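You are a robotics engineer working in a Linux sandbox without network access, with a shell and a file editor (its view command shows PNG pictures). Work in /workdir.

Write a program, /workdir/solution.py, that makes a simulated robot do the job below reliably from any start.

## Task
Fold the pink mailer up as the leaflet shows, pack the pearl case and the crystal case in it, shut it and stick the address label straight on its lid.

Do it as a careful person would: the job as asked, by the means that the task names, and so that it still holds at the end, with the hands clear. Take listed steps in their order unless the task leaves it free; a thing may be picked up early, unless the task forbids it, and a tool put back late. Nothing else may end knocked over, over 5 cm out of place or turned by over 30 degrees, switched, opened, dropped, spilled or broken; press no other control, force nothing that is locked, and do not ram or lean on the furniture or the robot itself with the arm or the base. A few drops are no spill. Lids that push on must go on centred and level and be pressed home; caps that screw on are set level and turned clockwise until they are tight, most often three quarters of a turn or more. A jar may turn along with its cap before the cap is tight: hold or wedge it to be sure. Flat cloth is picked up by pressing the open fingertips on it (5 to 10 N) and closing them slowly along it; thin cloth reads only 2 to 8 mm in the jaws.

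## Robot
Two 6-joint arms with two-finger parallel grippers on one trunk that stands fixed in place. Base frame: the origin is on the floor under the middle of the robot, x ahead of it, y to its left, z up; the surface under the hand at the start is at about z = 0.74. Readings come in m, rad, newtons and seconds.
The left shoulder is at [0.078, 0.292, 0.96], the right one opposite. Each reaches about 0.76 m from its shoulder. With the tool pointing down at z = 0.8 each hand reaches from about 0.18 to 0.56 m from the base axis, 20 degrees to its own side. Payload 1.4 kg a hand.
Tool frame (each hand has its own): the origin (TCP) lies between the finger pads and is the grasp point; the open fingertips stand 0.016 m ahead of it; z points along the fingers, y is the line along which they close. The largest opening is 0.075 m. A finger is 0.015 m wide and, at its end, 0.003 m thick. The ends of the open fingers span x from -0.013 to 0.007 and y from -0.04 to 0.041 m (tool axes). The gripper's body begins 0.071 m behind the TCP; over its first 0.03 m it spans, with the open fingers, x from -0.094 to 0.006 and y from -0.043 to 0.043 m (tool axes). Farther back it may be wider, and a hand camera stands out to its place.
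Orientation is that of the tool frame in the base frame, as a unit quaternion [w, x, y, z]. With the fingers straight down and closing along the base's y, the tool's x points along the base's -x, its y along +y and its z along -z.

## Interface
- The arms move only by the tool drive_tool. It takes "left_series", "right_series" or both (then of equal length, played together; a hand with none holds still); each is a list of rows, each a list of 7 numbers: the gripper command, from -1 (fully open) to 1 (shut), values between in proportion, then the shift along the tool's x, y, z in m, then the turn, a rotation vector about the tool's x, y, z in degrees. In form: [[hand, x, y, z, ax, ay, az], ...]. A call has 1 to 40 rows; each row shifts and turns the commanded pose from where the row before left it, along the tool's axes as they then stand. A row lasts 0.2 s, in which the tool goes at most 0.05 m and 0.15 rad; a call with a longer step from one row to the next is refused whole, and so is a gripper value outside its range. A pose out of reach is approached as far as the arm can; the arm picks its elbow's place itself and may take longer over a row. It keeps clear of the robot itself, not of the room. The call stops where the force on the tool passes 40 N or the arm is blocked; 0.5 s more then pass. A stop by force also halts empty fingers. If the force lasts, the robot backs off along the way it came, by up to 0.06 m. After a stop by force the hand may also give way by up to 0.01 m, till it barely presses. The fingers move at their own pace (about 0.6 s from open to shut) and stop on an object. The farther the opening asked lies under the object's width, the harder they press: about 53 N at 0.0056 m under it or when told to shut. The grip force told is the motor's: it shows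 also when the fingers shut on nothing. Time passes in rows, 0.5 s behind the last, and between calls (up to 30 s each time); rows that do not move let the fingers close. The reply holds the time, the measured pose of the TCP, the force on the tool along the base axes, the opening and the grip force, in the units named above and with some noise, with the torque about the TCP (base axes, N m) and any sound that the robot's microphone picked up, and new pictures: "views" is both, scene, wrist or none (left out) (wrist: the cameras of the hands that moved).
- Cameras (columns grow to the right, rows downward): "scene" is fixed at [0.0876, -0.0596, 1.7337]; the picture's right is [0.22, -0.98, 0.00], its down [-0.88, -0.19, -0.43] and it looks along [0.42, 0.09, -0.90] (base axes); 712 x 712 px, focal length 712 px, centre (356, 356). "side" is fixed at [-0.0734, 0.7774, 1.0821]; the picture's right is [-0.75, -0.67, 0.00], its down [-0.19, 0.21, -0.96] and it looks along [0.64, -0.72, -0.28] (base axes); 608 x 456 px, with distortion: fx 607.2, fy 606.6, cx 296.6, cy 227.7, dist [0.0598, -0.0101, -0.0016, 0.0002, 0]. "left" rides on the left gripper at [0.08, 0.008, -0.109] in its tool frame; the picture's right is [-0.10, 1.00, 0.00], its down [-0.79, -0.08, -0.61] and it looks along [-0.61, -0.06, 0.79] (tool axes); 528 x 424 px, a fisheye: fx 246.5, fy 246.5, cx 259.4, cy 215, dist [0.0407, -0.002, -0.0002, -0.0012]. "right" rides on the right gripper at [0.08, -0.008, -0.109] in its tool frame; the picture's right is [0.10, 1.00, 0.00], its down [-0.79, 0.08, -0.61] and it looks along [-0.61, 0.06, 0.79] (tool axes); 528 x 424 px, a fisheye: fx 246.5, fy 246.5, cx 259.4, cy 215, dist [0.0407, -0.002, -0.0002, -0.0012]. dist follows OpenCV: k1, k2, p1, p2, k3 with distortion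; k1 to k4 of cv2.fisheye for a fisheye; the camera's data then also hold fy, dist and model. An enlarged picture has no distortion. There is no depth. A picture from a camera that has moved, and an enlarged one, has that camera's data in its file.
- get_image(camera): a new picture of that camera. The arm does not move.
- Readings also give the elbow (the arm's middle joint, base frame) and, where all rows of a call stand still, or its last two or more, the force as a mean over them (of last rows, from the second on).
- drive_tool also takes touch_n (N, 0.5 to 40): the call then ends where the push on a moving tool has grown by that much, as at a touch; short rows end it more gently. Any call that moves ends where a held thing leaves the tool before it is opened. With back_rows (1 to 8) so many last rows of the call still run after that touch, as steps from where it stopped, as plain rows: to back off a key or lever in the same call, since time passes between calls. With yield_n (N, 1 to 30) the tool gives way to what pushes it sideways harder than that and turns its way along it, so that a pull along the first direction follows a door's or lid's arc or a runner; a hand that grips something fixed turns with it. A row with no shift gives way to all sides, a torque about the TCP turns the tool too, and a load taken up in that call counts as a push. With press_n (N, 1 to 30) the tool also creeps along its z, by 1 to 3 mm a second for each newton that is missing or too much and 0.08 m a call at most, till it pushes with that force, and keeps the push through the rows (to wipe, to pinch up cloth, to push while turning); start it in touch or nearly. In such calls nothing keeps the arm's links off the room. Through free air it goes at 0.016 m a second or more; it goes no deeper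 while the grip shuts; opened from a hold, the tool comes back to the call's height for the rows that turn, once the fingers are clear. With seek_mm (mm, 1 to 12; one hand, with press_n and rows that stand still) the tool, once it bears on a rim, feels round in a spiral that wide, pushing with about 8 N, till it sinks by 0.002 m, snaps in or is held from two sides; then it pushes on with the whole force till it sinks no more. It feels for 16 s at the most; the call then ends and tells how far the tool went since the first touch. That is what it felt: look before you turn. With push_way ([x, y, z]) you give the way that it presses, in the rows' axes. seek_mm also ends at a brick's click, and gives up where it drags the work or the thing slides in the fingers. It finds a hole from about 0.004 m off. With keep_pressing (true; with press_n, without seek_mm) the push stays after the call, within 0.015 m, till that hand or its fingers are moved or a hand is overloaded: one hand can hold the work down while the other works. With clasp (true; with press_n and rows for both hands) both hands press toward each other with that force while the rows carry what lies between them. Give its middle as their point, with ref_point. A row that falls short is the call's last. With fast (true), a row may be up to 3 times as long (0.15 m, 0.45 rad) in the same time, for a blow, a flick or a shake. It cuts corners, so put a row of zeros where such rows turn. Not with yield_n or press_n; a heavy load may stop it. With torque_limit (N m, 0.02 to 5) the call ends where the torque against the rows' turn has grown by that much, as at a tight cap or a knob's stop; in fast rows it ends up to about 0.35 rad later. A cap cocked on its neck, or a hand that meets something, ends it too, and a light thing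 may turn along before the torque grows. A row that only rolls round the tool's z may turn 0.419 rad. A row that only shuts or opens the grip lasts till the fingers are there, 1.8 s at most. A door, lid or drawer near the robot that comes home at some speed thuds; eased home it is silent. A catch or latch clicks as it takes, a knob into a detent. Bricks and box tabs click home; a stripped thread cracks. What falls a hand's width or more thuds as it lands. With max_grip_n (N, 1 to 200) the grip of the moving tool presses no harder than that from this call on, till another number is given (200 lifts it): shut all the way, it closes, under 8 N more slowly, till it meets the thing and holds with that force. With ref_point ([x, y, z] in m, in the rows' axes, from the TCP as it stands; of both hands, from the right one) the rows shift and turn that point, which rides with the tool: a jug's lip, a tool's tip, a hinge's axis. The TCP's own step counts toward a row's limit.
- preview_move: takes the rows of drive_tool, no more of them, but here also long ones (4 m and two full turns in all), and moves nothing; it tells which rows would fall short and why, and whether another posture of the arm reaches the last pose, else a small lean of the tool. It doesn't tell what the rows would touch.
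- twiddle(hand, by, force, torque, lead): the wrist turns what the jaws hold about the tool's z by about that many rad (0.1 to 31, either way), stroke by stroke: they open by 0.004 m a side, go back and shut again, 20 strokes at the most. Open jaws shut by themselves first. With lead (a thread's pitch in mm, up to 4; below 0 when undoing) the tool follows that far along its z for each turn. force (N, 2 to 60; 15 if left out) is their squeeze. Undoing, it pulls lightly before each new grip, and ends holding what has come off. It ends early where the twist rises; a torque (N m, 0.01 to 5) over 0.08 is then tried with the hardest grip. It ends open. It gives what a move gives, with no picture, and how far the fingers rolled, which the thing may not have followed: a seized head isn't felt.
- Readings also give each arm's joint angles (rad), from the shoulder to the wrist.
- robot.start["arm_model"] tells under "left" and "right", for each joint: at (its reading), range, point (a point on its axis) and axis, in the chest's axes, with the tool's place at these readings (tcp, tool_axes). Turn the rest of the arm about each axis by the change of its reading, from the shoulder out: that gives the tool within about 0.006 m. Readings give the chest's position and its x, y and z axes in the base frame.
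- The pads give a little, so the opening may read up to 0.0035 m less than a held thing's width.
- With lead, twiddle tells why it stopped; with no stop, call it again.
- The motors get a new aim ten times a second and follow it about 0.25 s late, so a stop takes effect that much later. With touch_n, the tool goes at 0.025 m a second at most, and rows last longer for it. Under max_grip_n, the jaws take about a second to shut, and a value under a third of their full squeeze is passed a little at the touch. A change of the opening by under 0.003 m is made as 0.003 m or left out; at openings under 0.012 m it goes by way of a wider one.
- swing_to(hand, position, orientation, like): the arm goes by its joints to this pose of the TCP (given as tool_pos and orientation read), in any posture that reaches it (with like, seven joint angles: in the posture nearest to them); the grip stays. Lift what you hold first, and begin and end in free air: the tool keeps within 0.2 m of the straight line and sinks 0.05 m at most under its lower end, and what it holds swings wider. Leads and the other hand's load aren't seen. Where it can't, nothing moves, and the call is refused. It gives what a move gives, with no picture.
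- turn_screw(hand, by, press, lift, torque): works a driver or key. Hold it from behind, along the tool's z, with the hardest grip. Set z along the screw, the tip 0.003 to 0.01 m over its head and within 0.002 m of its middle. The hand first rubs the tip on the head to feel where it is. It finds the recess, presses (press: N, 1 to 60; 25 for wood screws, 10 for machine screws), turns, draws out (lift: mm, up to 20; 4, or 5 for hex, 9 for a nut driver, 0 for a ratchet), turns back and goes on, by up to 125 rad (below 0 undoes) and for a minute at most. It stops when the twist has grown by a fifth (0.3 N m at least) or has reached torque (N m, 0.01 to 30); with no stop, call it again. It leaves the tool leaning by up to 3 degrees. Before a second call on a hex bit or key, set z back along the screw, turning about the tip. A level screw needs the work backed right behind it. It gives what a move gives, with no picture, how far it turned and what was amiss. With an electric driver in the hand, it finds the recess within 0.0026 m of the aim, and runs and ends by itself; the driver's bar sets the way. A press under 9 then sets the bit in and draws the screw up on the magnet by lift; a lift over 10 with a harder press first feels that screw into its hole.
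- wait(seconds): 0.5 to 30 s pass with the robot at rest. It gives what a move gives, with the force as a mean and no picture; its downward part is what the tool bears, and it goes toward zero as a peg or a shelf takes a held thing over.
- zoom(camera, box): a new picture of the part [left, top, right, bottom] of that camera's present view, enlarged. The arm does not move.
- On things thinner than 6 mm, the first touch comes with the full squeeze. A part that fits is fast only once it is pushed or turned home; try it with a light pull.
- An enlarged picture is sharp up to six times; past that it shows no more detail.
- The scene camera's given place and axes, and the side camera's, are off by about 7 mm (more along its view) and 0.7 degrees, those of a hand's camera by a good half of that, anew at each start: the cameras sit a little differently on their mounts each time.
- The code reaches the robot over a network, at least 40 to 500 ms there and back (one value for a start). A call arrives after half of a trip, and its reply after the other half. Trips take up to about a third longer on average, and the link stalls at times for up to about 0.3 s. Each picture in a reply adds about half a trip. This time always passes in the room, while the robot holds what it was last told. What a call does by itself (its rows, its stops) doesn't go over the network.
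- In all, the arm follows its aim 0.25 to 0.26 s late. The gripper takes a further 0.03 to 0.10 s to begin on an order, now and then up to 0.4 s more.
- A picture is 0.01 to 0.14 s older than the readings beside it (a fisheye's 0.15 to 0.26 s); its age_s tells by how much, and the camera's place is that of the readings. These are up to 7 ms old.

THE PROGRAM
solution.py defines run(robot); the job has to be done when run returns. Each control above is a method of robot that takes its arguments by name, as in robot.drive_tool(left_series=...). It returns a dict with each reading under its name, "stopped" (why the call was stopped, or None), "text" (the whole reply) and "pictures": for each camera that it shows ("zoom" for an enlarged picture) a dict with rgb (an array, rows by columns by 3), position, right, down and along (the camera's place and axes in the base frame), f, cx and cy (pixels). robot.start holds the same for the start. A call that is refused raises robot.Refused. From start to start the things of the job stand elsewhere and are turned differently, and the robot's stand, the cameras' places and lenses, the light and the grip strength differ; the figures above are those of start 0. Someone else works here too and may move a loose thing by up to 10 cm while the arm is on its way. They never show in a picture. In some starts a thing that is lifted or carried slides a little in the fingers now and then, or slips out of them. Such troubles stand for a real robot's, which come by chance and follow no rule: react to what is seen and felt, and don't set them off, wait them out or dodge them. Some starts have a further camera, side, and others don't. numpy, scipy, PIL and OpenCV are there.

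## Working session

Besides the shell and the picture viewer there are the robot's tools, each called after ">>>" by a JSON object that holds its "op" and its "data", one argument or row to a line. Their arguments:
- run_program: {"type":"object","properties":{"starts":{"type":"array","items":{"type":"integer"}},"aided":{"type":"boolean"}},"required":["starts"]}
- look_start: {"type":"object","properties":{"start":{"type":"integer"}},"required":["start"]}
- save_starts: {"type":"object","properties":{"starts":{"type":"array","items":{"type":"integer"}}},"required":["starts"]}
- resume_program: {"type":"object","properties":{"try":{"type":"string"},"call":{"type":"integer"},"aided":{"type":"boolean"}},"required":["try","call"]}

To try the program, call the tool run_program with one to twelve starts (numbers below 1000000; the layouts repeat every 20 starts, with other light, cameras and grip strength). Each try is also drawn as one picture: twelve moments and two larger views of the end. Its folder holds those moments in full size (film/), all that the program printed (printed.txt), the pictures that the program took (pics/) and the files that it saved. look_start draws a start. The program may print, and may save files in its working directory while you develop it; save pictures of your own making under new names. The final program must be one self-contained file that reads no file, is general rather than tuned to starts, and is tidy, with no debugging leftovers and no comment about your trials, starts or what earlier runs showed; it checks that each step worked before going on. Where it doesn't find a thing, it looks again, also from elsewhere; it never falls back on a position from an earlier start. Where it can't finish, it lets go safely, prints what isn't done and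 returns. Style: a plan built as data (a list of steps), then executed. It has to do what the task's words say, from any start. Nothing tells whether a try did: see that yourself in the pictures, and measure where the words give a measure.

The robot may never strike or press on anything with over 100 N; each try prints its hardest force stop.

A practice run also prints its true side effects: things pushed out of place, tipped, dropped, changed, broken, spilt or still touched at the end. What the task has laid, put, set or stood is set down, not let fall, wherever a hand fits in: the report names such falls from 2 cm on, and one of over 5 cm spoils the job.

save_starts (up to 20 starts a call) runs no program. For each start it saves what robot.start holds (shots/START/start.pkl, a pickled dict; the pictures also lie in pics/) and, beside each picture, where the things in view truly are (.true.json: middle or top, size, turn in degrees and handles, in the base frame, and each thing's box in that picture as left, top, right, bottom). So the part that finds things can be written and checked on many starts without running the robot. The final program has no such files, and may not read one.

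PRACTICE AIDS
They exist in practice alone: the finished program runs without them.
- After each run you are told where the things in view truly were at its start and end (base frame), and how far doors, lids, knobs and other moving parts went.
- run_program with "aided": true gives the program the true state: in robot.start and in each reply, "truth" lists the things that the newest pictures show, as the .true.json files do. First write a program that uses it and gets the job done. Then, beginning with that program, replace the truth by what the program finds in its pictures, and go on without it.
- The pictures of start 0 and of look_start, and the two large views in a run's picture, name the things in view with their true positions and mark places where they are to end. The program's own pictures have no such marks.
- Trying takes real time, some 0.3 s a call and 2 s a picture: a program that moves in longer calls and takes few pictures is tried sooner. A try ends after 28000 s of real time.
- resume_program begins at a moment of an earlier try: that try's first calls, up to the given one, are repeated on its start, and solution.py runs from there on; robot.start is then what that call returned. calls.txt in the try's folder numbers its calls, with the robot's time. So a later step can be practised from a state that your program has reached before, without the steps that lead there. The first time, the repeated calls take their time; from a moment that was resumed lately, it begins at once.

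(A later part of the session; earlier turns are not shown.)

>>> {"op": "run_program", "data": {
  "starts": [125,127,130,131,132,133,134,135,136,137,138,139]
}}

```text
start 125: the program ran to its end; ended at 1666 s after 772 calls; force stops 0; side effects: none; picture: runs/134_start125/film.png
truly, at the start (base frame, m): pink mailer middle [0.309, 0.01, 0.741], turned -111.0 degrees; pearl case middle [0.498, 0.19, 0.748], turned -151.0 degrees; pink mailer inside top [0.312, 0.009, 0.742], turned -111.0 degrees; crystal case middle [0.366, 0.316, 0.748], turned 56.0 degrees; address label middle [0.394, -0.329, 0.815], turned -105.0 degrees; pink mailer right back ear middle [0.342, -0.122, 0.741], turned to 0.0 degrees (shut 90.0, open 0.0); pink mailer left front ear middle [0.276, 0.142, 0.741], turned to -0.0 degrees (shut 90.0, open 0.0); pink mailer right outer wall middle [0.266, -0.102, 0.741], turned to -0.0 degrees (shut 90.0, open 0.0); pink mailer left outer wall middle [0.351, 0.122, 0.741], turned to -0.0 degrees (shut 90.0, open 0.0); pink mailer left wall top middle [0.362, 0.15, 0.741], turned to 0.0 degrees (shut 90.0, open 0.0); pink mailer right wall top middle [0.255, -0.13, 0.741], turned to 0.0 degrees (shut 90.0, open 0.0); pink mailer left inner wall middle [0.373, 0.178, 0.741], turned to 0.0 degrees (shut 90.0, open 0.0); pink mailer right inner wall middle [0.245, -0.157, 0.741], turned to 0.0 degrees (shut 90.0, open 0.0); pink mailer back wall middle [0.383, -0.018, 0.741], turned to -0.0 degrees (shut 90.0, open 0.0); pink mailer right lid wing middle [0.421, -0.142, 0.741], turned to 0.0 degrees (shut 90.0, open 0.0); pink mailer front wall middle [0.235, 0.038, 0.741], turned to 0.0 degrees (shut 90.0, open 0.0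)
truly, at the end (base frame, m): pink mailer middle [0.354, -0.001, 0.741], turned -88.0 degrees; pink mailer inside top [0.358, -0.001, 0.742], turned -88.0 degrees; address label middle [0.357, -0.02, 0.796], turned -88.0 degrees; label feeder middle [0.435, -0.34, 0.777], turned -105.0 degrees; pink mailer right wall top middle [0.358, -0.091, 0.796], turned to 82.7 degrees (shut 90.0, open 0.0); pink mailer left wall top middle [0.35, 0.088, 0.796], turned to 87.0 degrees (shut 90.0, open 0.0); pink mailer right outer wall middle [0.358, -0.094, 0.769], turned to 89.5 degrees (shut 90.0, open 0.0); pink mailer left outer wall middle [0.35, 0.091, 0.769], turned to 89.5 degrees (shut 90.0, open 0.0); pink mailer left front ear middle [0.32, 0.086, 0.767], turned to 89.7 degrees (shut 90.0, open 0.0); pink mailer right lid wing middle [0.358, -0.084, 0.774], turned to 89.3 degrees (shut 90.0, open 0.0); pink mailer right inner wall middle [0.358, -0.088, 0.77], turned to 96.5 degrees (shut 90.0, open 0.0); pink mailer left lid wing middle [0.351, 0.081, 0.774], turned to 89.1 degrees (shut 90.0, open 0.0); pink mailer left inner wall middle [0.35, 0.085, 0.769], turned to 92.3 degrees (shut 90.0, open 0.0); pink mailer right front ear middle [0.328, -0.092, 0.767], turned to 89.5 degrees (shut 90.0, open 0.0); pink mailer lid middle [0.354, -0.001, 0.794], turned to 91.2 degrees (shut 90.0, open 0.0); pink mailer back wall middle [0.406, 0.001, 0.769], turned to 91.3 degrees (shut 90.0, open 0.0)
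truly, parts that move: pink mailer right back ear turns from 90 (shut) to 0 (open) degrees: 0 at the start, 0 to 157 on the way, 89.5 at the end; pink mailer left front ear turns from 90 (shut) to 0 (open) degrees: -0 at the start, -21.3 to 162.7 on the way, 89.7 at the end; pink mailer right outer wall turns from 90 (shut) to 0 (open) degrees: -0 at the start, -0.2 to 90.5 on the way, 89.5 at the end; pink mailer left outer wall turns from 90 (shut) to 0 (open) degrees: -0 at the start, -0.2 to 90.5 on the way, 89.5 at the end; pink mailer left wall top turns from 90 (shut) to 0 (open) degrees: 0 at the start, 0 to 88.4 on the way, 87 at the end; pink mailer right wall top turns from 90 (shut) to 0 (open) degrees: 0 at the start, -0.3 to 84.8 on the way, 82.7 at the end; pink mailer left inner wall turns from 90 (shut) to 0 (open) degrees: 0 at the start, 0 to 137.8 on the way, 92.3 at the end; pink mailer right inner wall turns from 90 (shut) to 0 (open) degrees: 0 at the start, 0 to 135.9 on the way, 96.5 at the end
The mailer is folded, packed, shut and labelled.

start 127: the program ran to its end; ended at 1613 s after 841 calls; force stops 0; side effects: none; picture: runs/134_start127/film.png
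truly, at the start (base frame, m): pink mailer middle [0.25, -0.116, 0.741], turned -114.0 degrees; pearl case middle [0.266, 0.149, 0.748], turned -55.0 degrees; pink mailer inside top [0.253, -0.117, 0.742], turned -114.0 degrees; crystal case middle [0.412, 0.093, 0.748], turned -143.0 degrees; address label middle [0.459, -0.461, 0.815], turned -64.0 degrees; pink mailer left wall top middle [0.311, 0.021, 0.741], turned to 0.0 degrees (shut 90.0, open 0.0); pink mailer left outer wall middle [0.299, -0.007, 0.741], turned to -0.0 degrees (shut 90.0, open 0.0); pink mailer left front ear middle [0.224, 0.018, 0.741], turned to -0.0 degrees (shut 90.0, open 0.0); pink mailer left inner wall middle [0.323, 0.048, 0.741], turned to 0.0 degrees (shut 90.0, open 0.0); pink mailer left back ear middle [0.367, -0.045, 0.741], turned to 0.0 degrees (shut 90.0, open 0.0); pink mailer right back ear middle [0.275, -0.25, 0.741], turned to 0.0 degrees (shut 90.0, open 0.0); pink mailer right lid wing middle [0.353, -0.274, 0.741], turned to 0.0 degrees (shut 90.0, open 0.0); pink mailer front wall middle [0.178, -0.083, 0.741], turned to 0.0 degrees (shut 90.0, open 0.0); pink mailer back wall middle [0.323, -0.148, 0.741], turned to -0.0 degrees (shut 90.0, open 0.0); pink mailer lid middle [0.394, -0.18, 0.741], turned to -0.0 degrees (shut 90.0, open 0.0); pink mailer right outer wall middle [0.201, -0.225, 0.741], turned to -0.0 degrees (shut 90.0, open 0.0)
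truly, at the end (base frame, m): pink mailer middle [0.382, 0.001, 0.741], turned -82.0 degrees; pink mailer inside top [0.386, 0.002, 0.742], turned -82.0 degrees; address label middle [0.385, -0.019, 0.795], turned -82.0 degrees; pink mailer right wall top middle [0.395, -0.087, 0.796], turned to 83.9 degrees (shut 90.0, open 0.0); pink mailer left wall top middle [0.369, 0.09, 0.796], turned to 83.5 degrees (shut 90.0, open 0.0); pink mailer right outer wall middle [0.395, -0.09, 0.769], turned to 89.5 degrees (shut 90.0, open 0.0); pink mailer right front ear middle [0.365, -0.092, 0.767], turned to 89.5 degrees (shut 90.0, open 0.0); pink mailer left outer wall middle [0.369, 0.092, 0.769], turned to 89.5 degrees (shut 90.0, open 0.0); pink mailer right inner wall middle [0.395, -0.084, 0.77], turned to 95.3 degrees (shut 90.0, open 0.0); pink mailer right lid wing middle [0.394, -0.08, 0.774], turned to 91.1 degrees (shut 90.0, open 0.0); pink mailer left front ear middle [0.34, 0.085, 0.767], turned to 89.5 degrees (shut 90.0, open 0.0); pink mailer left inner wall middle [0.37, 0.086, 0.77], turned to 95.7 degrees (shut 90.0, open 0.0); pink mailer left lid wing middle [0.37, 0.082, 0.774], turned to 90.8 degrees (shut 90.0, open 0.0); label feeder middle [0.498, -0.443, 0.777], turned -64.0 degrees; pink mailer lid middle [0.382, 0.001, 0.794], turned to 91.3 degrees (shut 90.0, open 0.0); pink mailer front wall middle [0.33, -0.006, 0.768], turned to 89.3 degrees (shut 90.0, open 0.0)
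truly, parts that move: pink mailer left wall top turns from 90 (shut) to 0 (open) degrees: 0 at the start, -0.1 to 84.9 on the way, 83.5 at the end; pink mailer left outer wall turns from 90 (shut) to 0 (open) degrees: -0 at the start, -0.2 to 90.5 on the way, 89.5 at the end; pink mailer left front ear turns from 90 (shut) to 0 (open) degrees: -0 at the start, -26.7 to 159.7 on the way, 89.5 at the end; pink mailer left inner wall turns from 90 (shut) to 0 (open) degrees: 0 at the start, 0 to 137.2 on the way, 95.7 at the end; pink mailer left back ear turns from 90 (shut) to 0 (open) degrees: 0 at the start, 0 to 154.4 on the way, 89.7 at the end; pink mailer right back ear turns from 90 (shut) to 0 (open) degrees: 0 at the start, 0 to 157.5 on the way, 89.5 at the end; pink mailer right lid wing turns from 90 (shut) to 0 (open) degrees: 0 at the start, 0 to 154 on the way, 91.1 at the end; pink mailer front wall turns from 90 (shut) to 0 (open) degrees: 0 at the start, 0 to 147 on the way, 89.3 at the end
The mailer is folded, packed, shut and labelled.

start 130: the program ran to its end; ended at 1505 s after 790 calls; force stops 0; side effects: none; picture: runs/134_start130/film.png
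truly, at the start (base frame, m): pink mailer middle [0.218, -0.041, 0.741], turned -108.0 degrees; pearl case middle [0.41, 0.276, 0.748], turned -79.0 degrees; pink mailer inside top [0.222, -0.042, 0.742], turned -108.0 degrees; crystal case middle [0.423, 0.144, 0.748], turned 33.0 degrees; address label middle [0.294, -0.4, 0.815], turned -73.0 degrees; pink mailer right lid wing middle [0.338, -0.187, 0.741], turned to 0.0 degrees (shut 90.0, open 0.0); pink mailer left inner wall middle [0.273, 0.13, 0.741], turned to 0.0 degrees (shut 90.0, open 0.0); pink mailer left wall top middle [0.264, 0.102, 0.741], turned to 0.0 degrees (shut 90.0, open 0.0); pink mailer left outer wall middle [0.254, 0.073, 0.741], turned to -0.0 degrees (shut 90.0, open 0.0); pink mailer left back ear middle [0.326, 0.042, 0.741], turned to 0.0 degrees (shut 90.0, open 0.0); pink mailer right back ear middle [0.258, -0.171, 0.741], turned to 0.0 degrees (shut 90.0, open 0.0); pink mailer lid middle [0.368, -0.089, 0.741], turned to -0.0 degrees (shut 90.0, open 0.0); pink mailer tuck flap middle [0.439, -0.112, 0.741], turned to -0.0 degrees (shut 90.0, open 0.0); pink mailer back wall middle [0.294, -0.065, 0.741], turned to -0.0 degrees (shut 90.0, open 0.0); pink mailer left front ear middle [0.178, 0.09, 0.741], turned to -0.0 degrees (shut 90.0, open 0.0); pink mailer left lid wing middle [0.4, 0.008, 0.741], turned to 0.0 degrees (shut 90.0, open 0.0)
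truly, at the end (base frame, m): pink mailer middle [0.352, -0.001, 0.741], turned -89.0 degrees; pink mailer inside top [0.356, -0.001, 0.742], turned -89.0 degrees; address label middle [0.352, -0.019, 0.795], turned -88.0 degrees; pink mailer left wall top middle [0.35, 0.089, 0.796], turned to 84.8 degrees (shut 90.0, open 0.0); pink mailer right wall top middle [0.354, -0.09, 0.796], turned to 82.1 degrees (shut 90.0, open 0.0); label feeder middle [0.335, -0.388, 0.777], turned -73.0 degrees; pink mailer left outer wall middle [0.35, 0.091, 0.769], turned to 89.5 degrees (shut 90.0, open 0.0); pink mailer left lid wing middle [0.35, 0.082, 0.774], turned to 88.9 degrees (shut 90.0, open 0.0); pink mailer left inner wall middle [0.35, 0.085, 0.77], turned to 94.4 degrees (shut 90.0, open 0.0); pink mailer right outer wall middle [0.354, -0.093, 0.769], turned to 89.5 degrees (shut 90.0, open 0.0); pink mailer right lid wing middle [0.353, -0.083, 0.774], turned to 90.2 degrees (shut 90.0, open 0.0); pink mailer right inner wall middle [0.354, -0.087, 0.77], turned to 97.0 degrees (shut 90.0, open 0.0); pink mailer right front ear middle [0.324, -0.091, 0.767], turned to 89.6 degrees (shut 90.0, open 0.0); pink mailer lid middle [0.352, -0.001, 0.794], turned to 91.2 degrees (shut 90.0, open 0.0); pink mailer front wall middle [0.299, -0.002, 0.768], turned to 89.2 degrees (shut 90.0, open 0.0); pink mailer tuck flap middle [0.302, -0.002, 0.767], turned to 88.4 degrees (shut 90.0, open 0.0)
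truly, parts that move: pink mailer right lid wing turns from 90 (shut) to 0 (open) degrees: 0 at the start, 0 to 153 on the way, 90.2 at the end; pink mailer left inner wall turns from 90 (shut) to 0 (open) degrees: 0 at the start, 0 to 137.8 on the way, 94.4 at the end; pink mailer left wall top turns from 90 (shut) to 0 (open) degrees: 0 at the start, -1.3 to 86.1 on the way, 84.8 at the end; pink mailer left outer wall turns from 90 (shut) to 0 (open) degrees: -0 at the start, -0.1 to 90.6 on the way, 89.5 at the end; pink mailer left back ear turns from 90 (shut) to 0 (open) degrees: 0 at the start, 0 to 160.3 on the way, 89.7 at the end; pink mailer right back ear turns from 90 (shut) to 0 (open) degrees: 0 at the start, 0 to 157.1 on the way, 89.5 at the end; pink mailer lid turns from 90 (shut) to 0 (open) degrees: -0 at the start, -24.3 to 91.5 on the way, 91.2 at the end; pink mailer tuck flap turns from 90 (shut) to 0 (open) degrees: -0 at the start, -0 to 119.3 on the way, 88.4 at the end
The mailer is folded, packed, shut and labelled.

start 131: the program ran to its end; ended at 1669 s after 801 calls; force stops 0; side effects: none; picture: runs/134_start131/film.png
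truly, at the start (base frame, m): pink mailer middle [0.295, 0.009, 0.741], turned -109.0 degrees; pearl case middle [0.511, 0.131, 0.748], turned 86.0 degrees; pink mailer inside top [0.299, 0.008, 0.742], turned -109.0 degrees; crystal case middle [0.341, 0.292, 0.748], turned -116.0 degrees; address label middle [0.338, -0.295, 0.815], turned -78.0 degrees; pink mailer right outer wall middle [0.257, -0.104, 0.741], turned to -0.0 degrees (shut 90.0, open 0.0); pink mailer right wall top middle [0.247, -0.132, 0.741], turned to 0.0 degrees (shut 90.0, open 0.0); pink mailer right front ear middle [0.185, -0.072, 0.741], turned to -0.0 degrees (shut 90.0, open 0.0); pink mailer right back ear middle [0.333, -0.122, 0.741], turned to 0.0 degrees (shut 90.0, open 0.0); pink mailer right inner wall middle [0.238, -0.16, 0.741], turned to 0.0 degrees (shut 90.0, open 0.0); pink mailer front wall middle [0.22, 0.035, 0.741], turned to 0.0 degrees (shut 90.0, open 0.0); pink mailer back wall middle [0.371, -0.016, 0.741], turned to -0.0 degrees (shut 90.0, open 0.0); pink mailer left front ear middle [0.258, 0.14, 0.741], turned to -0.0 degrees (shut 90.0, open 0.0); pink mailer left wall top middle [0.344, 0.151, 0.741], turned to 0.0 degrees (shut 90.0, open 0.0); pink mailer left outer wall middle [0.334, 0.122, 0.741], turned to -0.0 degrees (shut 90.0, open 0.0); pink mailer left inner wall middle [0.353, 0.179, 0.741], turned to 0.0 degrees (shut 90.0, open 0.0)
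truly, at the end (base frame, m): pink mailer middle [0.347, -0.006, 0.741], turned -89.0 degrees; pink mailer inside top [0.351, -0.006, 0.742], turned -89.0 degrees; address label middle [0.344, -0.028, 0.795], turned -88.0 degrees; label feeder middle [0.381, -0.286, 0.777], turned -78.0 degrees; pink mailer left wall top middle [0.345, 0.084, 0.796], turned to 93.4 degrees (shut 90.0, open 0.0); pink mailer right wall top middle [0.349, -0.095, 0.796], turned to 82.6 degrees (shut 90.0, open 0.0); pink mailer left outer wall middle [0.344, 0.087, 0.769], turned to 89.5 degrees (shut 90.0, open 0.0); pink mailer left front ear middle [0.315, 0.083, 0.767], turned to 89.5 degrees (shut 90.0, open 0.0); pink mailer left lid wing middle [0.345, 0.077, 0.774], turned to 89.8 degrees (shut 90.0, open 0.0); pink mailer left inner wall middle [0.345, 0.08, 0.769], turned to 85.8 degrees (shut 90.0, open 0.0); pink mailer right outer wall middle [0.349, -0.098, 0.769], turned to 89.5 degrees (shut 90.0, open 0.0); pink mailer right lid wing middle [0.349, -0.088, 0.774], turned to 90.6 degrees (shut 90.0, open 0.0); pink mailer right inner wall middle [0.349, -0.092, 0.77], turned to 96.6 degrees (shut 90.0, open 0.0); pink mailer lid middle [0.347, -0.006, 0.794], turned to 91.2 degrees (shut 90.0, open 0.0); pink mailer back wall middle [0.398, -0.004, 0.769], turned to 91.2 degrees (shut 90.0, open 0.0); pink mailer front wall middle [0.294, -0.007, 0.768], turned to 89.2 degrees (shut 90.0, open 0.0)
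truly, parts that move: pink mailer right outer wall turns from 90 (shut) to 0 (open) degrees: -0 at the start, -0.2 to 90.6 on the way, 89.5 at the end; pink mailer right wall top turns from 90 (shut) to 0 (open) degrees: 0 at the start, -2 to 84.7 on the way, 82.6 at the end; pink mailer right front ear turns from 90 (shut) to 0 (open) degrees: -0 at the start, -24.7 to 163.3 on the way, 89.5 at the end; pink mailer right back ear turns from 90 (shut) to 0 (open) degrees: 0 at the start, 0 to 159.9 on the way, 89.5 at the end; pink mailer right inner wall turns from 90 (shut) to 0 (open) degrees: 0 at the start, 0 to 136.5 on the way, 96.6 at the end; pink mailer front wall turns from 90 (shut) to 0 (open) degrees: 0 at the start, 0 to 146.4 on the way, 89.2 at the end; pink mailer back wall turns from 90 (shut) to 0 (open) degrees: -0 at the start, -0.2 to 91.5 on the way, 91.2 at the end; pink mailer left front ear turns from 90 (shut) to 0 (open) degrees: -0 at the start, -24.7 to 160.6 on the way, 89.5 at the end
The mailer is folded, packed, shut and labelled.

start 132: the program ran to its end; ended at 1517 s after 766 calls; force stops 0; side effects: none; picture: runs/134_start132/film.png
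truly, at the start (base frame, m): pink mailer middle [0.276, -0.058, 0.741], turned -56.0 degrees; pearl case middle [0.292, 0.278, 0.748], turned 12.0 degrees; pink mailer inside top [0.279, -0.055, 0.742], turned -56.0 degrees; crystal case middle [0.473, 0.263, 0.748], turned -92.0 degrees; address label middle [0.37, -0.357, 0.815], turned -61.0 degrees; pink mailer right inner wall middle [0.376, -0.206, 0.741], turned to 0.0 degrees (shut 90.0, open 0.0); pink mailer right wall top middle [0.36, -0.181, 0.741], turned to 0.0 degrees (shut 90.0, open 0.0); pink mailer right outer wall middle [0.343, -0.156, 0.741], turned to -0.0 degrees (shut 90.0, open 0.0); label feeder middle [0.408, -0.336, 0.777], turned -61.0 degrees; pink mailer left lid wing middle [0.349, 0.116, 0.741], turned to 0.0 degrees (shut 90.0, open 0.0); pink mailer right back ear middle [0.403, -0.106, 0.741], turned to 0.0 degrees (shut 90.0, open 0.0); pink mailer right front ear middle [0.274, -0.194, 0.741], turned to -0.0 degrees (shut 90.0, open 0.0); pink mailer left back ear middle [0.277, 0.079, 0.741], turned to 0.0 degrees (shut 90.0, open 0.0); pink mailer tuck flap middle [0.468, 0.073, 0.741], turned to -0.0 degrees (shut 90.0, open 0.0); pink mailer lid middle [0.406, 0.031, 0.741], turned to -0.0 degrees (shut 90.0, open 0.0); pink mailer right lid wing middle [0.464, -0.053, 0.741], turned to 0.0 degrees (shut 90.0, open 0.0)
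truly, at the end (base frame, m): pink mailer middle [0.347, 0.0, 0.741], turned -84.0 degrees; pink mailer inside top [0.351, 0.001, 0.742], turned -84.0 degrees; address label middle [0.347, -0.025, 0.795], turned -83.0 degrees; label feeder middle [0.407, -0.336, 0.777], turned -61.0 degrees; pink mailer left wall top middle [0.338, 0.089, 0.796], turned to 93.5 degrees (shut 90.0, open 0.0); pink mailer right wall top middle [0.356, -0.089, 0.796], turned to 82.0 degrees (shut 90.0, open 0.0); pink mailer left outer wall middle [0.337, 0.092, 0.769], turned to 89.5 degrees (shut 90.0, open 0.0); pink mailer right outer wall middle [0.356, -0.091, 0.769], turned to 89.5 degrees (shut 90.0, open 0.0); pink mailer left lid wing middle [0.338, 0.082, 0.774], turned to 90.2 degrees (shut 90.0, open 0.0); pink mailer left inner wall middle [0.338, 0.086, 0.769], turned to 85.8 degrees (shut 90.0, open 0.0); pink mailer left front ear middle [0.308, 0.086, 0.767], turned to 89.5 degrees (shut 90.0, open 0.0); pink mailer right lid wing middle [0.355, -0.082, 0.774], turned to 89.4 degrees (shut 90.0, open 0.0); pink mailer right inner wall middle [0.356, -0.085, 0.77], turned to 97.1 degrees (shut 90.0, open 0.0); pink mailer left back ear middle [0.366, 0.092, 0.767], turned to 89.5 degrees (shut 90.0, open 0.0); pink mailer lid middle [0.347, 0.0, 0.794], turned to 91.3 degrees (shut 90.0, open 0.0); pink mailer back wall middle [0.398, 0.006, 0.769], turned to 91.1 degrees (shut 90.0, open 0.0)
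truly, parts that move: pink mailer right inner wall turns from 90 (shut) to 0 (open) degrees: 0 at the start, 0 to 133.8 on the way, 97.1 at the end; pink mailer right wall top turns from 90 (shut) to 0 (open) degrees: 0 at the start, -1.4 to 83.9 on the way, 82 at the end; pink mailer right outer wall turns from 90 (shut) to 0 (open) degrees: -0 at the start, -0.2 to 90.5 on the way, 89.5 at the end; pink mailer left lid wing turns from 90 (shut) to 0 (open) degrees: 0 at the start, 0 to 152.6 on the way, 90.2 at the end; pink mailer right back ear turns from 90 (shut) to 0 (open) degrees: 0 at the start, 0 to 156.1 on the way, 89.5 at the end; pink mailer right front ear turns from 90 (shut) to 0 (open) degrees: -0 at the start, -21.9 to 159.2 on the way, 89.5 at the end; pink mailer left back ear turns from 90 (shut) to 0 (open) degrees: 0 at the start, 0 to 158.4 on the way, 89.5 at the end; pink mailer tuck flap turns from 90 (shut) to 0 (open) degrees: -0 at the start, -0 to 110.9 on the way, 88.2 at the end
The mailer is folded, packed, shut and labelled.

start 133: the program ran to its end; ended at 1303 s after 682 calls; force stops 0; side effects: none; picture: runs/134_start133/film.png
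truly, at the start (base frame, m): pink mailer middle [0.392, -0.028, 0.741], turned -103.0 degrees; pearl case middle [0.549, 0.177, 0.748], turned 98.0 degrees; pink mailer inside top [0.396, -0.029, 0.742], turned -103.0 degrees; crystal case middle [0.468, 0.246, 0.748], turned 27.0 degrees; address label middle [0.549, -0.457, 0.815], turned -71.0 degrees; pink mailer right front ear middle [0.291, -0.12, 0.741], turned to -0.0 degrees (shut 90.0, open 0.0); pink mailer right wall top middle [0.359, -0.174, 0.741], turned to 0.0 degrees (shut 90.0, open 0.0); pink mailer right outer wall middle [0.366, -0.145, 0.741], turned to -0.0 degrees (shut 90.0, open 0.0); pink mailer right inner wall middle [0.353, -0.203, 0.741], turned to 0.0 degrees (shut 90.0, open 0.0); pink mailer front wall middle [0.315, -0.011, 0.741], turned to 0.0 degrees (shut 90.0, open 0.0); pink mailer right back ear middle [0.444, -0.154, 0.741], turned to 0.0 degrees (shut 90.0, open 0.0); pink mailer back wall middle [0.47, -0.046, 0.741], turned to -0.0 degrees (shut 90.0, open 0.0); pink mailer right lid wing middle [0.524, -0.163, 0.741], turned to 0.0 degrees (shut 90.0, open 0.0); pink mailer left front ear middle [0.341, 0.098, 0.741], turned to -0.0 degrees (shut 90.0, open 0.0); pink mailer left outer wall middle [0.419, 0.089, 0.741], turned to -0.0 degrees (shut 90.0, open 0.0); pink mailer lid middle [0.546, -0.063, 0.741], turned to -0.0 degrees (shut 90.0, open 0.0)
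truly, at the end (base frame, m): pink mailer middle [0.359, 0.002, 0.741], turned -82.0 degrees; pink mailer inside top [0.363, 0.002, 0.742], turned -82.0 degrees; address label middle [0.363, -0.022, 0.795], turned -82.0 degrees; pink mailer left wall top middle [0.347, 0.09, 0.796], turned to 82.9 degrees (shut 90.0, open 0.0); pink mailer right wall top middle [0.371, -0.087, 0.796], turned to 82.3 degrees (shut 90.0, open 0.0); pink mailer left outer wall middle [0.347, 0.093, 0.769], turned to 89.5 degrees (shut 90.0, open 0.0); pink mailer right outer wall middle [0.371, -0.09, 0.769], turned to 89.5 degrees (shut 90.0, open 0.0); pink mailer left inner wall middle [0.347, 0.087, 0.77], turned to 96.3 degrees (shut 90.0, open 0.0); pink mailer left lid wing middle [0.348, 0.083, 0.774], turned to 90.5 degrees (shut 90.0, open 0.0); pink mailer left front ear middle [0.317, 0.086, 0.767], turned to 89.6 degrees (shut 90.0, open 0.0); pink mailer right inner wall middle [0.37, -0.084, 0.77], turned to 96.9 degrees (shut 90.0, open 0.0); pink mailer right lid wing middle [0.369, -0.08, 0.774], turned to 90.5 degrees (shut 90.0, open 0.0); pink mailer right front ear middle [0.341, -0.091, 0.767], turned to 89.5 degrees (shut 90.0, open 0.0); pink mailer lid middle [0.359, 0.002, 0.794], turned to 91.2 degrees (shut 90.0, open 0.0); pink mailer front wall middle [0.307, -0.005, 0.768], turned to 89.2 degrees (shut 90.0, open 0.0); pink mailer tuck flap middle [0.309, -0.005, 0.767], turned to 88.3 degrees (shut 90.0, open 0.0)
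truly, parts that move: pink mailer right front ear turns from 90 (shut) to 0 (open) degrees: -0 at the start, -15.2 to 160.2 on the way, 89.5 at the end; pink mailer right wall top turns from 90 (shut) to 0 (open) degrees: 0 at the start, -1.2 to 84.4 on the way, 82.3 at the end; pink mailer right outer wall turns from 90 (shut) to 0 (open) degrees: -0 at the start, -0.2 to 90.6 on the way, 89.5 at the end; pink mailer right inner wall turns from 90 (shut) to 0 (open) degrees: 0 at the start, 0 to 135 on the way, 96.9 at the end; pink mailer front wall turns from 90 (shut) to 0 (open) degrees: 0 at the start, 0 to 143.3 on the way, 89.2 at the end; pink mailer right back ear turns from 90 (shut) to 0 (open) degrees: 0 at the start, 0 to 159.8 on the way, 89.5 at the end; pink mailer back wall turns from 90 (shut) to 0 (open) degrees: -0 at the start, -1.8 to 91.4 on the way, 91.3 at the end; pink mailer right lid wing turns from 90 (shut) to 0 (open) degrees: 0 at the start, 0 to 153.1 on the way, 90.5 at the end
The mailer is folded, packed, shut and labelled.

start 134: the program ran to its end; ended at 1260 s after 629 calls; force stops 0; side effects: none; picture: runs/134_start134/film.png
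truly, at the start (base frame, m): pink mailer middle [0.403, 0.001, 0.741], turned -108.0 degrees; pearl case middle [0.424, 0.353, 0.748], turned 36.0 degrees; pink mailer inside top [0.407, -0.001, 0.742], turned -108.0 degrees; crystal case middle [0.66, 0.213, 0.748], turned 15.0 degrees; address label middle [0.436, -0.363, 0.815], turned -103.0 degrees; pink mailer left front ear middle [0.364, 0.131, 0.741], turned to -0.0 degrees (shut 90.0, open 0.0); pink mailer left inner wall middle [0.459, 0.171, 0.741], turned to 0.0 degrees (shut 90.0, open 0.0); pink mailer left wall top middle [0.45, 0.142, 0.741], turned to 0.0 degrees (shut 90.0, open 0.0); pink mailer right front ear middle [0.294, -0.081, 0.741], turned to -0.0 degrees (shut 90.0, open 0.0); pink mailer left outer wall middle [0.441, 0.114, 0.741], turned to -0.0 degrees (shut 90.0, open 0.0); pink mailer right wall top middle [0.356, -0.141, 0.741], turned to 0.0 degrees (shut 90.0, open 0.0); pink mailer right outer wall middle [0.365, -0.113, 0.741], turned to -0.0 degrees (shut 90.0, open 0.0); pink mailer right inner wall middle [0.347, -0.17, 0.741], turned to 0.0 degrees (shut 90.0, open 0.0); pink mailer front wall middle [0.328, 0.025, 0.741], turned to 0.0 degrees (shut 90.0, open 0.0); pink mailer right back ear middle [0.442, -0.13, 0.741], turned to 0.0 degrees (shut 90.0, open 0.0); pink mailer left back ear middle [0.512, 0.082, 0.741], turned to 0.0 degrees (shut 90.0, open 0.0)
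truly, at the end (base frame, m): pink mailer middle [0.333, 0.002, 0.741], turned -90.0 degrees; pink mailer inside top [0.337, 0.002, 0.742], turned -90.0 degrees; address label middle [0.333, -0.017, 0.795], turned -89.0 degrees; pink mailer left wall top middle [0.333, 0.091, 0.796], turned to 83.3 degrees (shut 90.0, open 0.0); label feeder middle [0.478, -0.373, 0.777], turned -103.0 degrees; pink mailer right wall top middle [0.333, -0.088, 0.796], turned to 82.0 degrees (shut 90.0, open 0.0); pink mailer left outer wall middle [0.333, 0.094, 0.769], turned to 89.5 degrees (shut 90.0, open 0.0); pink mailer left lid wing middle [0.333, 0.084, 0.774], turned to 90.1 degrees (shut 90.0, open 0.0); pink mailer left inner wall middle [0.333, 0.088, 0.77], turned to 95.9 degrees (shut 90.0, open 0.0); pink mailer left front ear middle [0.303, 0.091, 0.767], turned to 89.6 degrees (shut 90.0, open 0.0); pink mailer right outer wall middle [0.333, -0.091, 0.769], turned to 89.5 degrees (shut 90.0, open 0.0); pink mailer right lid wing middle [0.333, -0.081, 0.774], turned to 88.9 degrees (shut 90.0, open 0.0); pink mailer right inner wall middle [0.333, -0.085, 0.77], turned to 97.2 degrees (shut 90.0, open 0.0); pink mailer right front ear middle [0.303, -0.088, 0.767], turned to 89.5 degrees (shut 90.0, open 0.0); pink mailer lid middle [0.333, 0.002, 0.794], turned to 91.2 degrees (shut 90.0, open 0.0); pink mailer back wall middle [0.385, 0.002, 0.769], turned to 91.3 degrees (shut 90.0, open 0.0)
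truly, parts that move: pink mailer left front ear turns from 90 (shut) to 0 (open) degrees: -0 at the start, -17.6 to 163.5 on the way, 89.6 at the end; pink mailer left inner wall turns from 90 (shut) to 0 (open) degrees: 0 at the start, 0 to 138.8 on the way, 95.9 at the end; pink mailer left wall top turns from 90 (shut) to 0 (open) degrees: 0 at the start, 0 to 84.7 on the way, 83.3 at the end; pink mailer right front ear turns from 90 (shut) to 0 (open) degrees: -0 at the start, -17.6 to 159.7 on the way, 89.5 at the end; pink mailer left outer wall turns from 90 (shut) to 0 (open) degrees: -0 at the start, -0.2 to 90.6 on the way, 89.5 at the end; pink mailer right wall top turns from 90 (shut) to 0 (open) degrees: 0 at the start, -1 to 83.9 on the way, 82 at the end; pink mailer right outer wall turns from 90 (shut) to 0 (open) degrees: -0 at the start, -0.3 to 90.5 on the way, 89.5 at the end; pink mailer right inner wall turns from 90 (shut) to 0 (open) degrees: 0 at the start, 0 to 133.3 on the way, 97.2 at the end
The mailer is folded, packed, shut and labelled.

start 135: the program ran to its end; ended at 1225 s after 628 calls; force stops 0; side effects: none; picture: runs/134_start135/film.png
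truly, at the start (base frame, m): pink mailer middle [0.354, 0.019, 0.741], turned -81.0 degrees; pearl case middle [0.572, 0.284, 0.748], turned 77.0 degrees; pink mailer inside top [0.358, 0.019, 0.742], turned -81.0 degrees; crystal case middle [0.456, 0.288, 0.748], turned 117.0 degrees; address label middle [0.562, -0.215, 0.815], turned -54.0 degrees; pink mailer right front ear middle [0.294, -0.104, 0.741], turned to -0.0 degrees (shut 90.0, open 0.0); pink mailer front wall middle [0.276, 0.006, 0.741], turned to 0.0 degrees (shut 90.0, open 0.0); pink mailer right outer wall middle [0.372, -0.1, 0.741], turned to -0.0 degrees (shut 90.0, open 0.0); pink mailer right wall top middle [0.377, -0.129, 0.741], turned to 0.0 degrees (shut 90.0, open 0.0); pink mailer right inner wall middle [0.382, -0.158, 0.741], turned to 0.0 degrees (shut 90.0, open 0.0); pink mailer right back ear middle [0.448, -0.08, 0.741], turned to 0.0 degrees (shut 90.0, open 0.0); pink mailer left front ear middle [0.26, 0.117, 0.741], turned to -0.0 degrees (shut 90.0, open 0.0); pink mailer back wall middle [0.433, 0.031, 0.741], turned to -0.0 degrees (shut 90.0, open 0.0); pink mailer left outer wall middle [0.336, 0.137, 0.741], turned to -0.0 degrees (shut 90.0, open 0.0); pink mailer left wall top middle [0.331, 0.166, 0.741], turned to 0.0 degrees (shut 90.0, open 0.0); pink mailer left back ear middle [0.414, 0.141, 0.741], turned to 0.0 degrees (shut 90.0, open 0.0)
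truly, at the end (base frame, m): pink mailer middle [0.32, 0.001, 0.741], turned -91.0 degrees; pink mailer inside top [0.324, 0.001, 0.742], turned -91.0 degrees; address label middle [0.324, -0.02, 0.796], turned -90.0 degrees; pink mailer left wall top middle [0.321, 0.09, 0.796], turned to 83.7 degrees (shut 90.0, open 0.0); pink mailer right wall top middle [0.319, -0.089, 0.796], turned to 83.0 degrees (shut 90.0, open 0.0); pink mailer left outer wall middle [0.321, 0.093, 0.769], turned to 89.5 degrees (shut 90.0, open 0.0); pink mailer left lid wing middle [0.321, 0.083, 0.774], turned to 90.6 degrees (shut 90.0, open 0.0); pink mailer left inner wall middle [0.321, 0.087, 0.77], turned to 95.5 degrees (shut 90.0, open 0.0); pink mailer right outer wall middle [0.319, -0.091, 0.769], turned to 89.5 degrees (shut 90.0, open 0.0); pink mailer right lid wing middle [0.319, -0.081, 0.774], turned to 90.1 degrees (shut 90.0, open 0.0); pink mailer right inner wall middle [0.319, -0.085, 0.77], turned to 96.2 degrees (shut 90.0, open 0.0); pink mailer right front ear middle [0.289, -0.088, 0.767], turned to 89.5 degrees (shut 90.0, open 0.0); label feeder middle [0.596, -0.189, 0.777], turned -54.0 degrees; pink mailer lid middle [0.32, 0.001, 0.794], turned to 91.3 degrees (shut 90.0, open 0.0); pink mailer back wall middle [0.372, 0.0, 0.769], turned to 91.2 degrees (shut 90.0, open 0.0); pink mailer front wall middle [0.267, 0.001, 0.768], turned to 89.3 degrees (shut 90.0, open 0.0)
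truly, parts that move: pink mailer right front ear turns from 90 (shut) to 0 (open) degrees: -0 at the start, -13.2 to 163.3 on the way, 89.5 at the end; pink mailer front wall turns from 90 (shut) to 0 (open) degrees: 0 at the start, 0 to 142.4 on the way, 89.3 at the end; pink mailer right outer wall turns from 90 (shut) to 0 (open) degrees: -0 at the start, -0.2 to 90.5 on the way, 89.5 at the end; pink mailer right wall top turns from 90 (shut) to 0 (open) degrees: 0 at the start, 0 to 85 on the way, 83 at the end; pink mailer right inner wall turns from 90 (shut) to 0 (open) degrees: 0 at the start, 0 to 137 on the way, 96.2 at the end; pink mailer right back ear turns from 90 (shut) to 0 (open) degrees: 0 at the start, 0 to 155.8 on the way, 89.5 at the end; pink mailer left front ear turns from 90 (shut) to 0 (open) degrees: -0 at the start, -13.2 to 163.6 on the way, 89.5 at the end; pink mailer back wall turns from 90 (shut) to 0 (open) degrees: -0 at the start, -0.5 to 91.4 on the way, 91.2 at the end
The mailer is folded, packed, shut and labelled.

start 136: the program ran to its end; ended at 1260 s after 634 calls; force stops 0; side effects: none; picture: runs/134_start136/film.png
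truly, at the start (base frame, m): pink mailer middle [0.376, 0.03, 0.741], turned -75.0 degrees; pearl case middle [0.38, 0.303, 0.748], turned -36.0 degrees; pink mailer inside top [0.379, 0.031, 0.742], turned -75.0 degrees; crystal case middle [0.601, 0.286, 0.748], turned -39.0 degrees; address label middle [0.444, -0.391, 0.815], turned -112.0 degrees; pink mailer left inner wall middle [0.329, 0.203, 0.741], turned to 0.0 degrees (shut 90.0, open 0.0); pink mailer left wall top middle [0.337, 0.174, 0.741], turned to 0.0 degrees (shut 90.0, open 0.0); pink mailer left outer wall middle [0.345, 0.145, 0.741], turned to -0.0 degrees (shut 90.0, open 0.0); pink mailer left back ear middle [0.422, 0.158, 0.741], turned to 0.0 degrees (shut 90.0, open 0.0); pink mailer left front ear middle [0.271, 0.118, 0.741], turned to -0.0 degrees (shut 90.0, open 0.0); pink mailer right front ear middle [0.329, -0.098, 0.741], turned to -0.0 degrees (shut 90.0, open 0.0); pink mailer right outer wall middle [0.407, -0.085, 0.741], turned to -0.0 degrees (shut 90.0, open 0.0); pink mailer right wall top middle [0.414, -0.115, 0.741], turned to 0.0 degrees (shut 90.0, open 0.0); pink mailer front wall middle [0.299, 0.009, 0.741], turned to 0.0 degrees (shut 90.0, open 0.0); pink mailer right inner wall middle [0.422, -0.143, 0.741], turned to 0.0 degrees (shut 90.0, open 0.0); pink mailer left lid wing middle [0.502, 0.17, 0.741], turned to 0.0 degrees (shut 90.0, open 0.0)
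truly, at the end (base frame, m): pink mailer middle [0.338, -0.006, 0.741], turned -88.0 degrees; pink mailer inside top [0.342, -0.006, 0.742], turned -88.0 degrees; address label middle [0.34, -0.025, 0.795], turned -88.0 degrees; pink mailer left wall top middle [0.336, 0.083, 0.796], turned to 91.7 degrees (shut 90.0, open 0.0); pink mailer right wall top middle [0.341, -0.096, 0.796], turned to 82.9 degrees (shut 90.0, open 0.0); pink mailer left outer wall middle [0.336, 0.086, 0.769], turned to 89.5 degrees (shut 90.0, open 0.0); pink mailer left lid wing middle [0.336, 0.076, 0.774], turned to 89.9 degrees (shut 90.0, open 0.0); pink mailer left front ear middle [0.306, 0.082, 0.767], turned to 90.0 degrees (shut 90.0, open 0.0); pink mailer right outer wall middle [0.341, -0.099, 0.769], turned to 89.5 degrees (shut 90.0, open 0.0); pink mailer left inner wall middle [0.336, 0.08, 0.769], turned to 87.6 degrees (shut 90.0, open 0.0); pink mailer right lid wing middle [0.341, -0.089, 0.774], turned to 89.7 degrees (shut 90.0, open 0.0); pink mailer right inner wall middle [0.341, -0.093, 0.77], turned to 96.3 degrees (shut 90.0, open 0.0); label feeder middle [0.484, -0.407, 0.777], turned -112.0 degrees; pink mailer lid middle [0.339, -0.006, 0.794], turned to 91.3 degrees (shut 90.0, open 0.0); pink mailer back wall middle [0.39, -0.005, 0.769], turned to 91.2 degrees (shut 90.0, open 0.0); pink mailer front wall middle [0.286, -0.008, 0.768], turned to 89.3 degrees (shut 90.0, open 0.0)
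truly, parts that move: pink mailer left inner wall turns from 90 (shut) to 0 (open) degrees: 0 at the start, 0 to 136.4 on the way, 87.6 at the end; pink mailer left wall top turns from 90 (shut) to 0 (open) degrees: 0 at the start, 0 to 93.1 on the way, 91.7 at the end; pink mailer left outer wall turns from 90 (shut) to 0 (open) degrees: -0 at the start, -0.2 to 90.6 on the way, 89.5 at the end; pink mailer left back ear turns from 90 (shut) to 0 (open) degrees: 0 at the start, 0 to 159.7 on the way, 90 at the end; pink mailer left front ear turns from 90 (shut) to 0 (open) degrees: -0 at the start, -16.5 to 162.5 on the way, 90 at the end; pink mailer right front ear turns from 90 (shut) to 0 (open) degrees: -0 at the start, -16.5 to 159.2 on the way, 89.5 at the end; pink mailer right outer wall turns from 90 (shut) to 0 (open) degrees: -0 at the start, -0.2 to 90.6 on the way, 89.5 at the end; pink mailer right wall top turns from 90 (shut) to 0 (open) degrees: 0 at the start, 0 to 84.8 on the way, 82.9 at the end
The mailer is folded, packed, shut and labelled.

start 137: the program ran to its end; ended at 1542 s after 761 calls; force stops 0; side effects: none; picture: runs/134_start137/film.png
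truly, at the start (base frame, m): pink mailer middle [0.264, -0.122, 0.741], turned -91.0 degrees; pearl case middle [0.214, 0.246, 0.748], turned 99.0 degrees; pink mailer inside top [0.268, -0.122, 0.742], turned -91.0 degrees; crystal case middle [0.357, 0.294, 0.748], turned 142.0 degrees; address label middle [0.384, -0.335, 0.815], turned -86.0 degrees; pink mailer left inner wall middle [0.266, 0.057, 0.741], turned to 0.0 degrees (shut 90.0, open 0.0); pink mailer left wall top middle [0.265, 0.027, 0.741], turned to 0.0 degrees (shut 90.0, open 0.0); pink mailer left back ear middle [0.343, -0.011, 0.741], turned to 0.0 degrees (shut 90.0, open 0.0); pink mailer left outer wall middle [0.265, -0.003, 0.741], turned to -0.0 degrees (shut 90.0, open 0.0); pink mailer left lid wing middle [0.424, -0.021, 0.741], turned to 0.0 degrees (shut 90.0, open 0.0); pink mailer left front ear middle [0.187, -0.009, 0.741], turned to -0.0 degrees (shut 90.0, open 0.0); pink mailer back wall middle [0.343, -0.123, 0.741], turned to -0.0 degrees (shut 90.0, open 0.0); pink mailer right outer wall middle [0.263, -0.242, 0.741], turned to -0.0 degrees (shut 90.0, open 0.0); pink mailer right back ear middle [0.341, -0.235, 0.741], turned to 0.0 degrees (shut 90.0, open 0.0); pink mailer front wall middle [0.185, -0.121, 0.741], turned to 0.0 degrees (shut 90.0, open 0.0); pink mailer right wall top middle [0.262, -0.272, 0.741], turned to 0.0 degrees (shut 90.0, open 0.0)
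truly, at the end (base frame, m): pink mailer middle [0.369, 0.004, 0.741], turned -90.0 degrees; pink mailer inside top [0.373, 0.004, 0.742], turned -90.0 degrees; address label middle [0.371, -0.018, 0.795], turned -91.0 degrees; label feeder middle [0.427, -0.332, 0.777], turned -86.0 degrees; pink mailer right wall top middle [0.369, -0.085, 0.796], turned to 82.9 degrees (shut 90.0, open 0.0); pink mailer left wall top middle [0.368, 0.094, 0.796], turned to 93.5 degrees (shut 90.0, open 0.0); pink mailer left front ear middle [0.339, 0.093, 0.767], turned to 89.5 degrees (shut 90.0, open 0.0); pink mailer right outer wall middle [0.369, -0.088, 0.769], turned to 89.5 degrees (shut 90.0, open 0.0); pink mailer left outer wall middle [0.368, 0.096, 0.769], turned to 89.5 degrees (shut 90.0, open 0.0); pink mailer right back ear middle [0.398, -0.085, 0.767], turned to 89.5 degrees (shut 90.0, open 0.0); pink mailer right lid wing middle [0.369, -0.078, 0.774], turned to 89.8 degrees (shut 90.0, open 0.0); pink mailer right inner wall middle [0.369, -0.082, 0.77], turned to 96.3 degrees (shut 90.0, open 0.0); pink mailer left lid wing middle [0.369, 0.086, 0.774], turned to 91.6 degrees (shut 90.0, open 0.0); pink mailer left inner wall middle [0.368, 0.09, 0.769], turned to 85.7 degrees (shut 90.0, open 0.0); pink mailer right front ear middle [0.339, -0.085, 0.767], turned to 89.5 degrees (shut 90.0, open 0.0); pink mailer lid middle [0.369, 0.004, 0.794], turned to 91.4 degrees (shut 90.0, open 0.0)
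truly, parts that move: pink mailer left inner wall turns from 90 (shut) to 0 (open) degrees: 0 at the start, 0 to 136.2 on the way, 85.7 at the end; pink mailer left wall top turns from 90 (shut) to 0 (open) degrees: 0 at the start, -1.4 to 94.8 on the way, 93.5 at the end; pink mailer left back ear turns from 90 (shut) to 0 (open) degrees: 0 at the start, 0 to 156.9 on the way, 89.5 at the end; pink mailer left outer wall turns from 90 (shut) to 0 (open) degrees: -0 at the start, -0.1 to 90.5 on the way, 89.5 at the end; pink mailer left lid wing turns from 90 (shut) to 0 (open) degrees: 0 at the start, 0 to 154.9 on the way, 91.6 at the end; pink mailer left front ear turns from 90 (shut) to 0 (open) degrees: -0 at the start, -8.6 to 160.6 on the way, 89.5 at the end; pink mailer back wall turns from 90 (shut) to 0 (open) degrees: -0 at the start, -0.1 to 91.4 on the way, 91.1 at the end; pink mailer right outer wall turns from 90 (shut) to 0 (open) degrees: -0 at the start, -0.1 to 90.5 on the way, 89.5 at the end
The mailer is folded, packed, shut and labelled.

start 138: the program ran to its end; ended at 1946 s after 1017 calls; force stops 0; side effects: none; picture: runs/134_start138/film.png
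truly, at the start (base frame, m): pink mailer middle [0.31, -0.054, 0.741], turned -102.0 degrees; pearl case middle [0.466, 0.116, 0.748], turned -131.0 degrees; pink mailer inside top [0.314, -0.055, 0.742], turned -102.0 degrees; crystal case middle [0.332, 0.282, 0.748], turned 11.0 degrees; address label middle [0.497, -0.24, 0.815], turned -108.0 degrees; pink mailer left inner wall middle [0.347, 0.121, 0.741], turned to 0.0 degrees (shut 90.0, open 0.0); pink mailer left wall top middle [0.341, 0.092, 0.741], turned to 0.0 degrees (shut 90.0, open 0.0); pink mailer left outer wall middle [0.335, 0.062, 0.741], turned to -0.0 degrees (shut 90.0, open 0.0); pink mailer left front ear middle [0.257, 0.071, 0.741], turned to -0.0 degrees (shut 90.0, open 0.0); pink mailer left back ear middle [0.41, 0.039, 0.741], turned to 0.0 degrees (shut 90.0, open 0.0); pink mailer right outer wall middle [0.285, -0.171, 0.741], turned to -0.0 degrees (shut 90.0, open 0.0); pink mailer right back ear middle [0.363, -0.18, 0.741], turned to 0.0 degrees (shut 90.0, open 0.0); pink mailer right wall top middle [0.279, -0.201, 0.741], turned to 0.0 degrees (shut 90.0, open 0.0); pink mailer right front ear middle [0.211, -0.148, 0.741], turned to -0.0 degrees (shut 90.0, open 0.0); pink mailer back wall middle [0.388, -0.071, 0.741], turned to -0.0 degrees (shut 90.0, open 0.0); pink mailer right inner wall middle [0.273, -0.23, 0.741], turned to 0.0 degrees (shut 90.0, open 0.0)
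truly, at the end (base frame, m): pink mailer middle [0.392, 0.002, 0.741], turned -90.0 degrees; address label middle [0.393, -0.02, 0.797], turned -90.0 degrees; pink mailer right wall top middle [0.391, -0.088, 0.796], turned to 81.4 degrees (shut 90.0, open 0.0); label feeder middle [0.538, -0.253, 0.777], turned -108.0 degrees; pink mailer left wall top middle [0.392, 0.091, 0.796], turned to 84.4 degrees (shut 90.0, open 0.0); pink mailer right outer wall middle [0.391, -0.091, 0.769], turned to 89.5 degrees (shut 90.0, open 0.0); pink mailer right lid wing middle [0.39, -0.08, 0.775], turned to 90.3 degrees (shut 90.0, open 0.0); pink mailer right inner wall middle [0.391, -0.084, 0.77], turned to 97.7 degrees (shut 90.0, open 0.0); pink mailer right front ear middle [0.36, -0.087, 0.768], turned to 89.4 degrees (shut 90.0, open 0.0); pink mailer left outer wall middle [0.392, 0.094, 0.769], turned to 89.6 degrees (shut 90.0, open 0.0); pink mailer left lid wing middle [0.391, 0.084, 0.775], turned to 89.6 degrees (shut 90.0, open 0.0); pink mailer left inner wall middle [0.392, 0.088, 0.77], turned to 95.9 degrees (shut 90.0, open 0.0); pink mailer left front ear middle [0.355, 0.075, 0.768], turned to 133.6 degrees (shut 90.0, open 0.0); pink mailer lid middle [0.392, 0.002, 0.795], turned to 89.2 degrees (shut 90.0, open 0.0); pink mailer tuck flap middle [0.341, 0.002, 0.771], turned to 90.1 degrees (shut 90.0, open 0.0); pink mailer front wall middle [0.338, 0.002, 0.768], turned to 86.6 degrees (shut 90.0, open 0.0)
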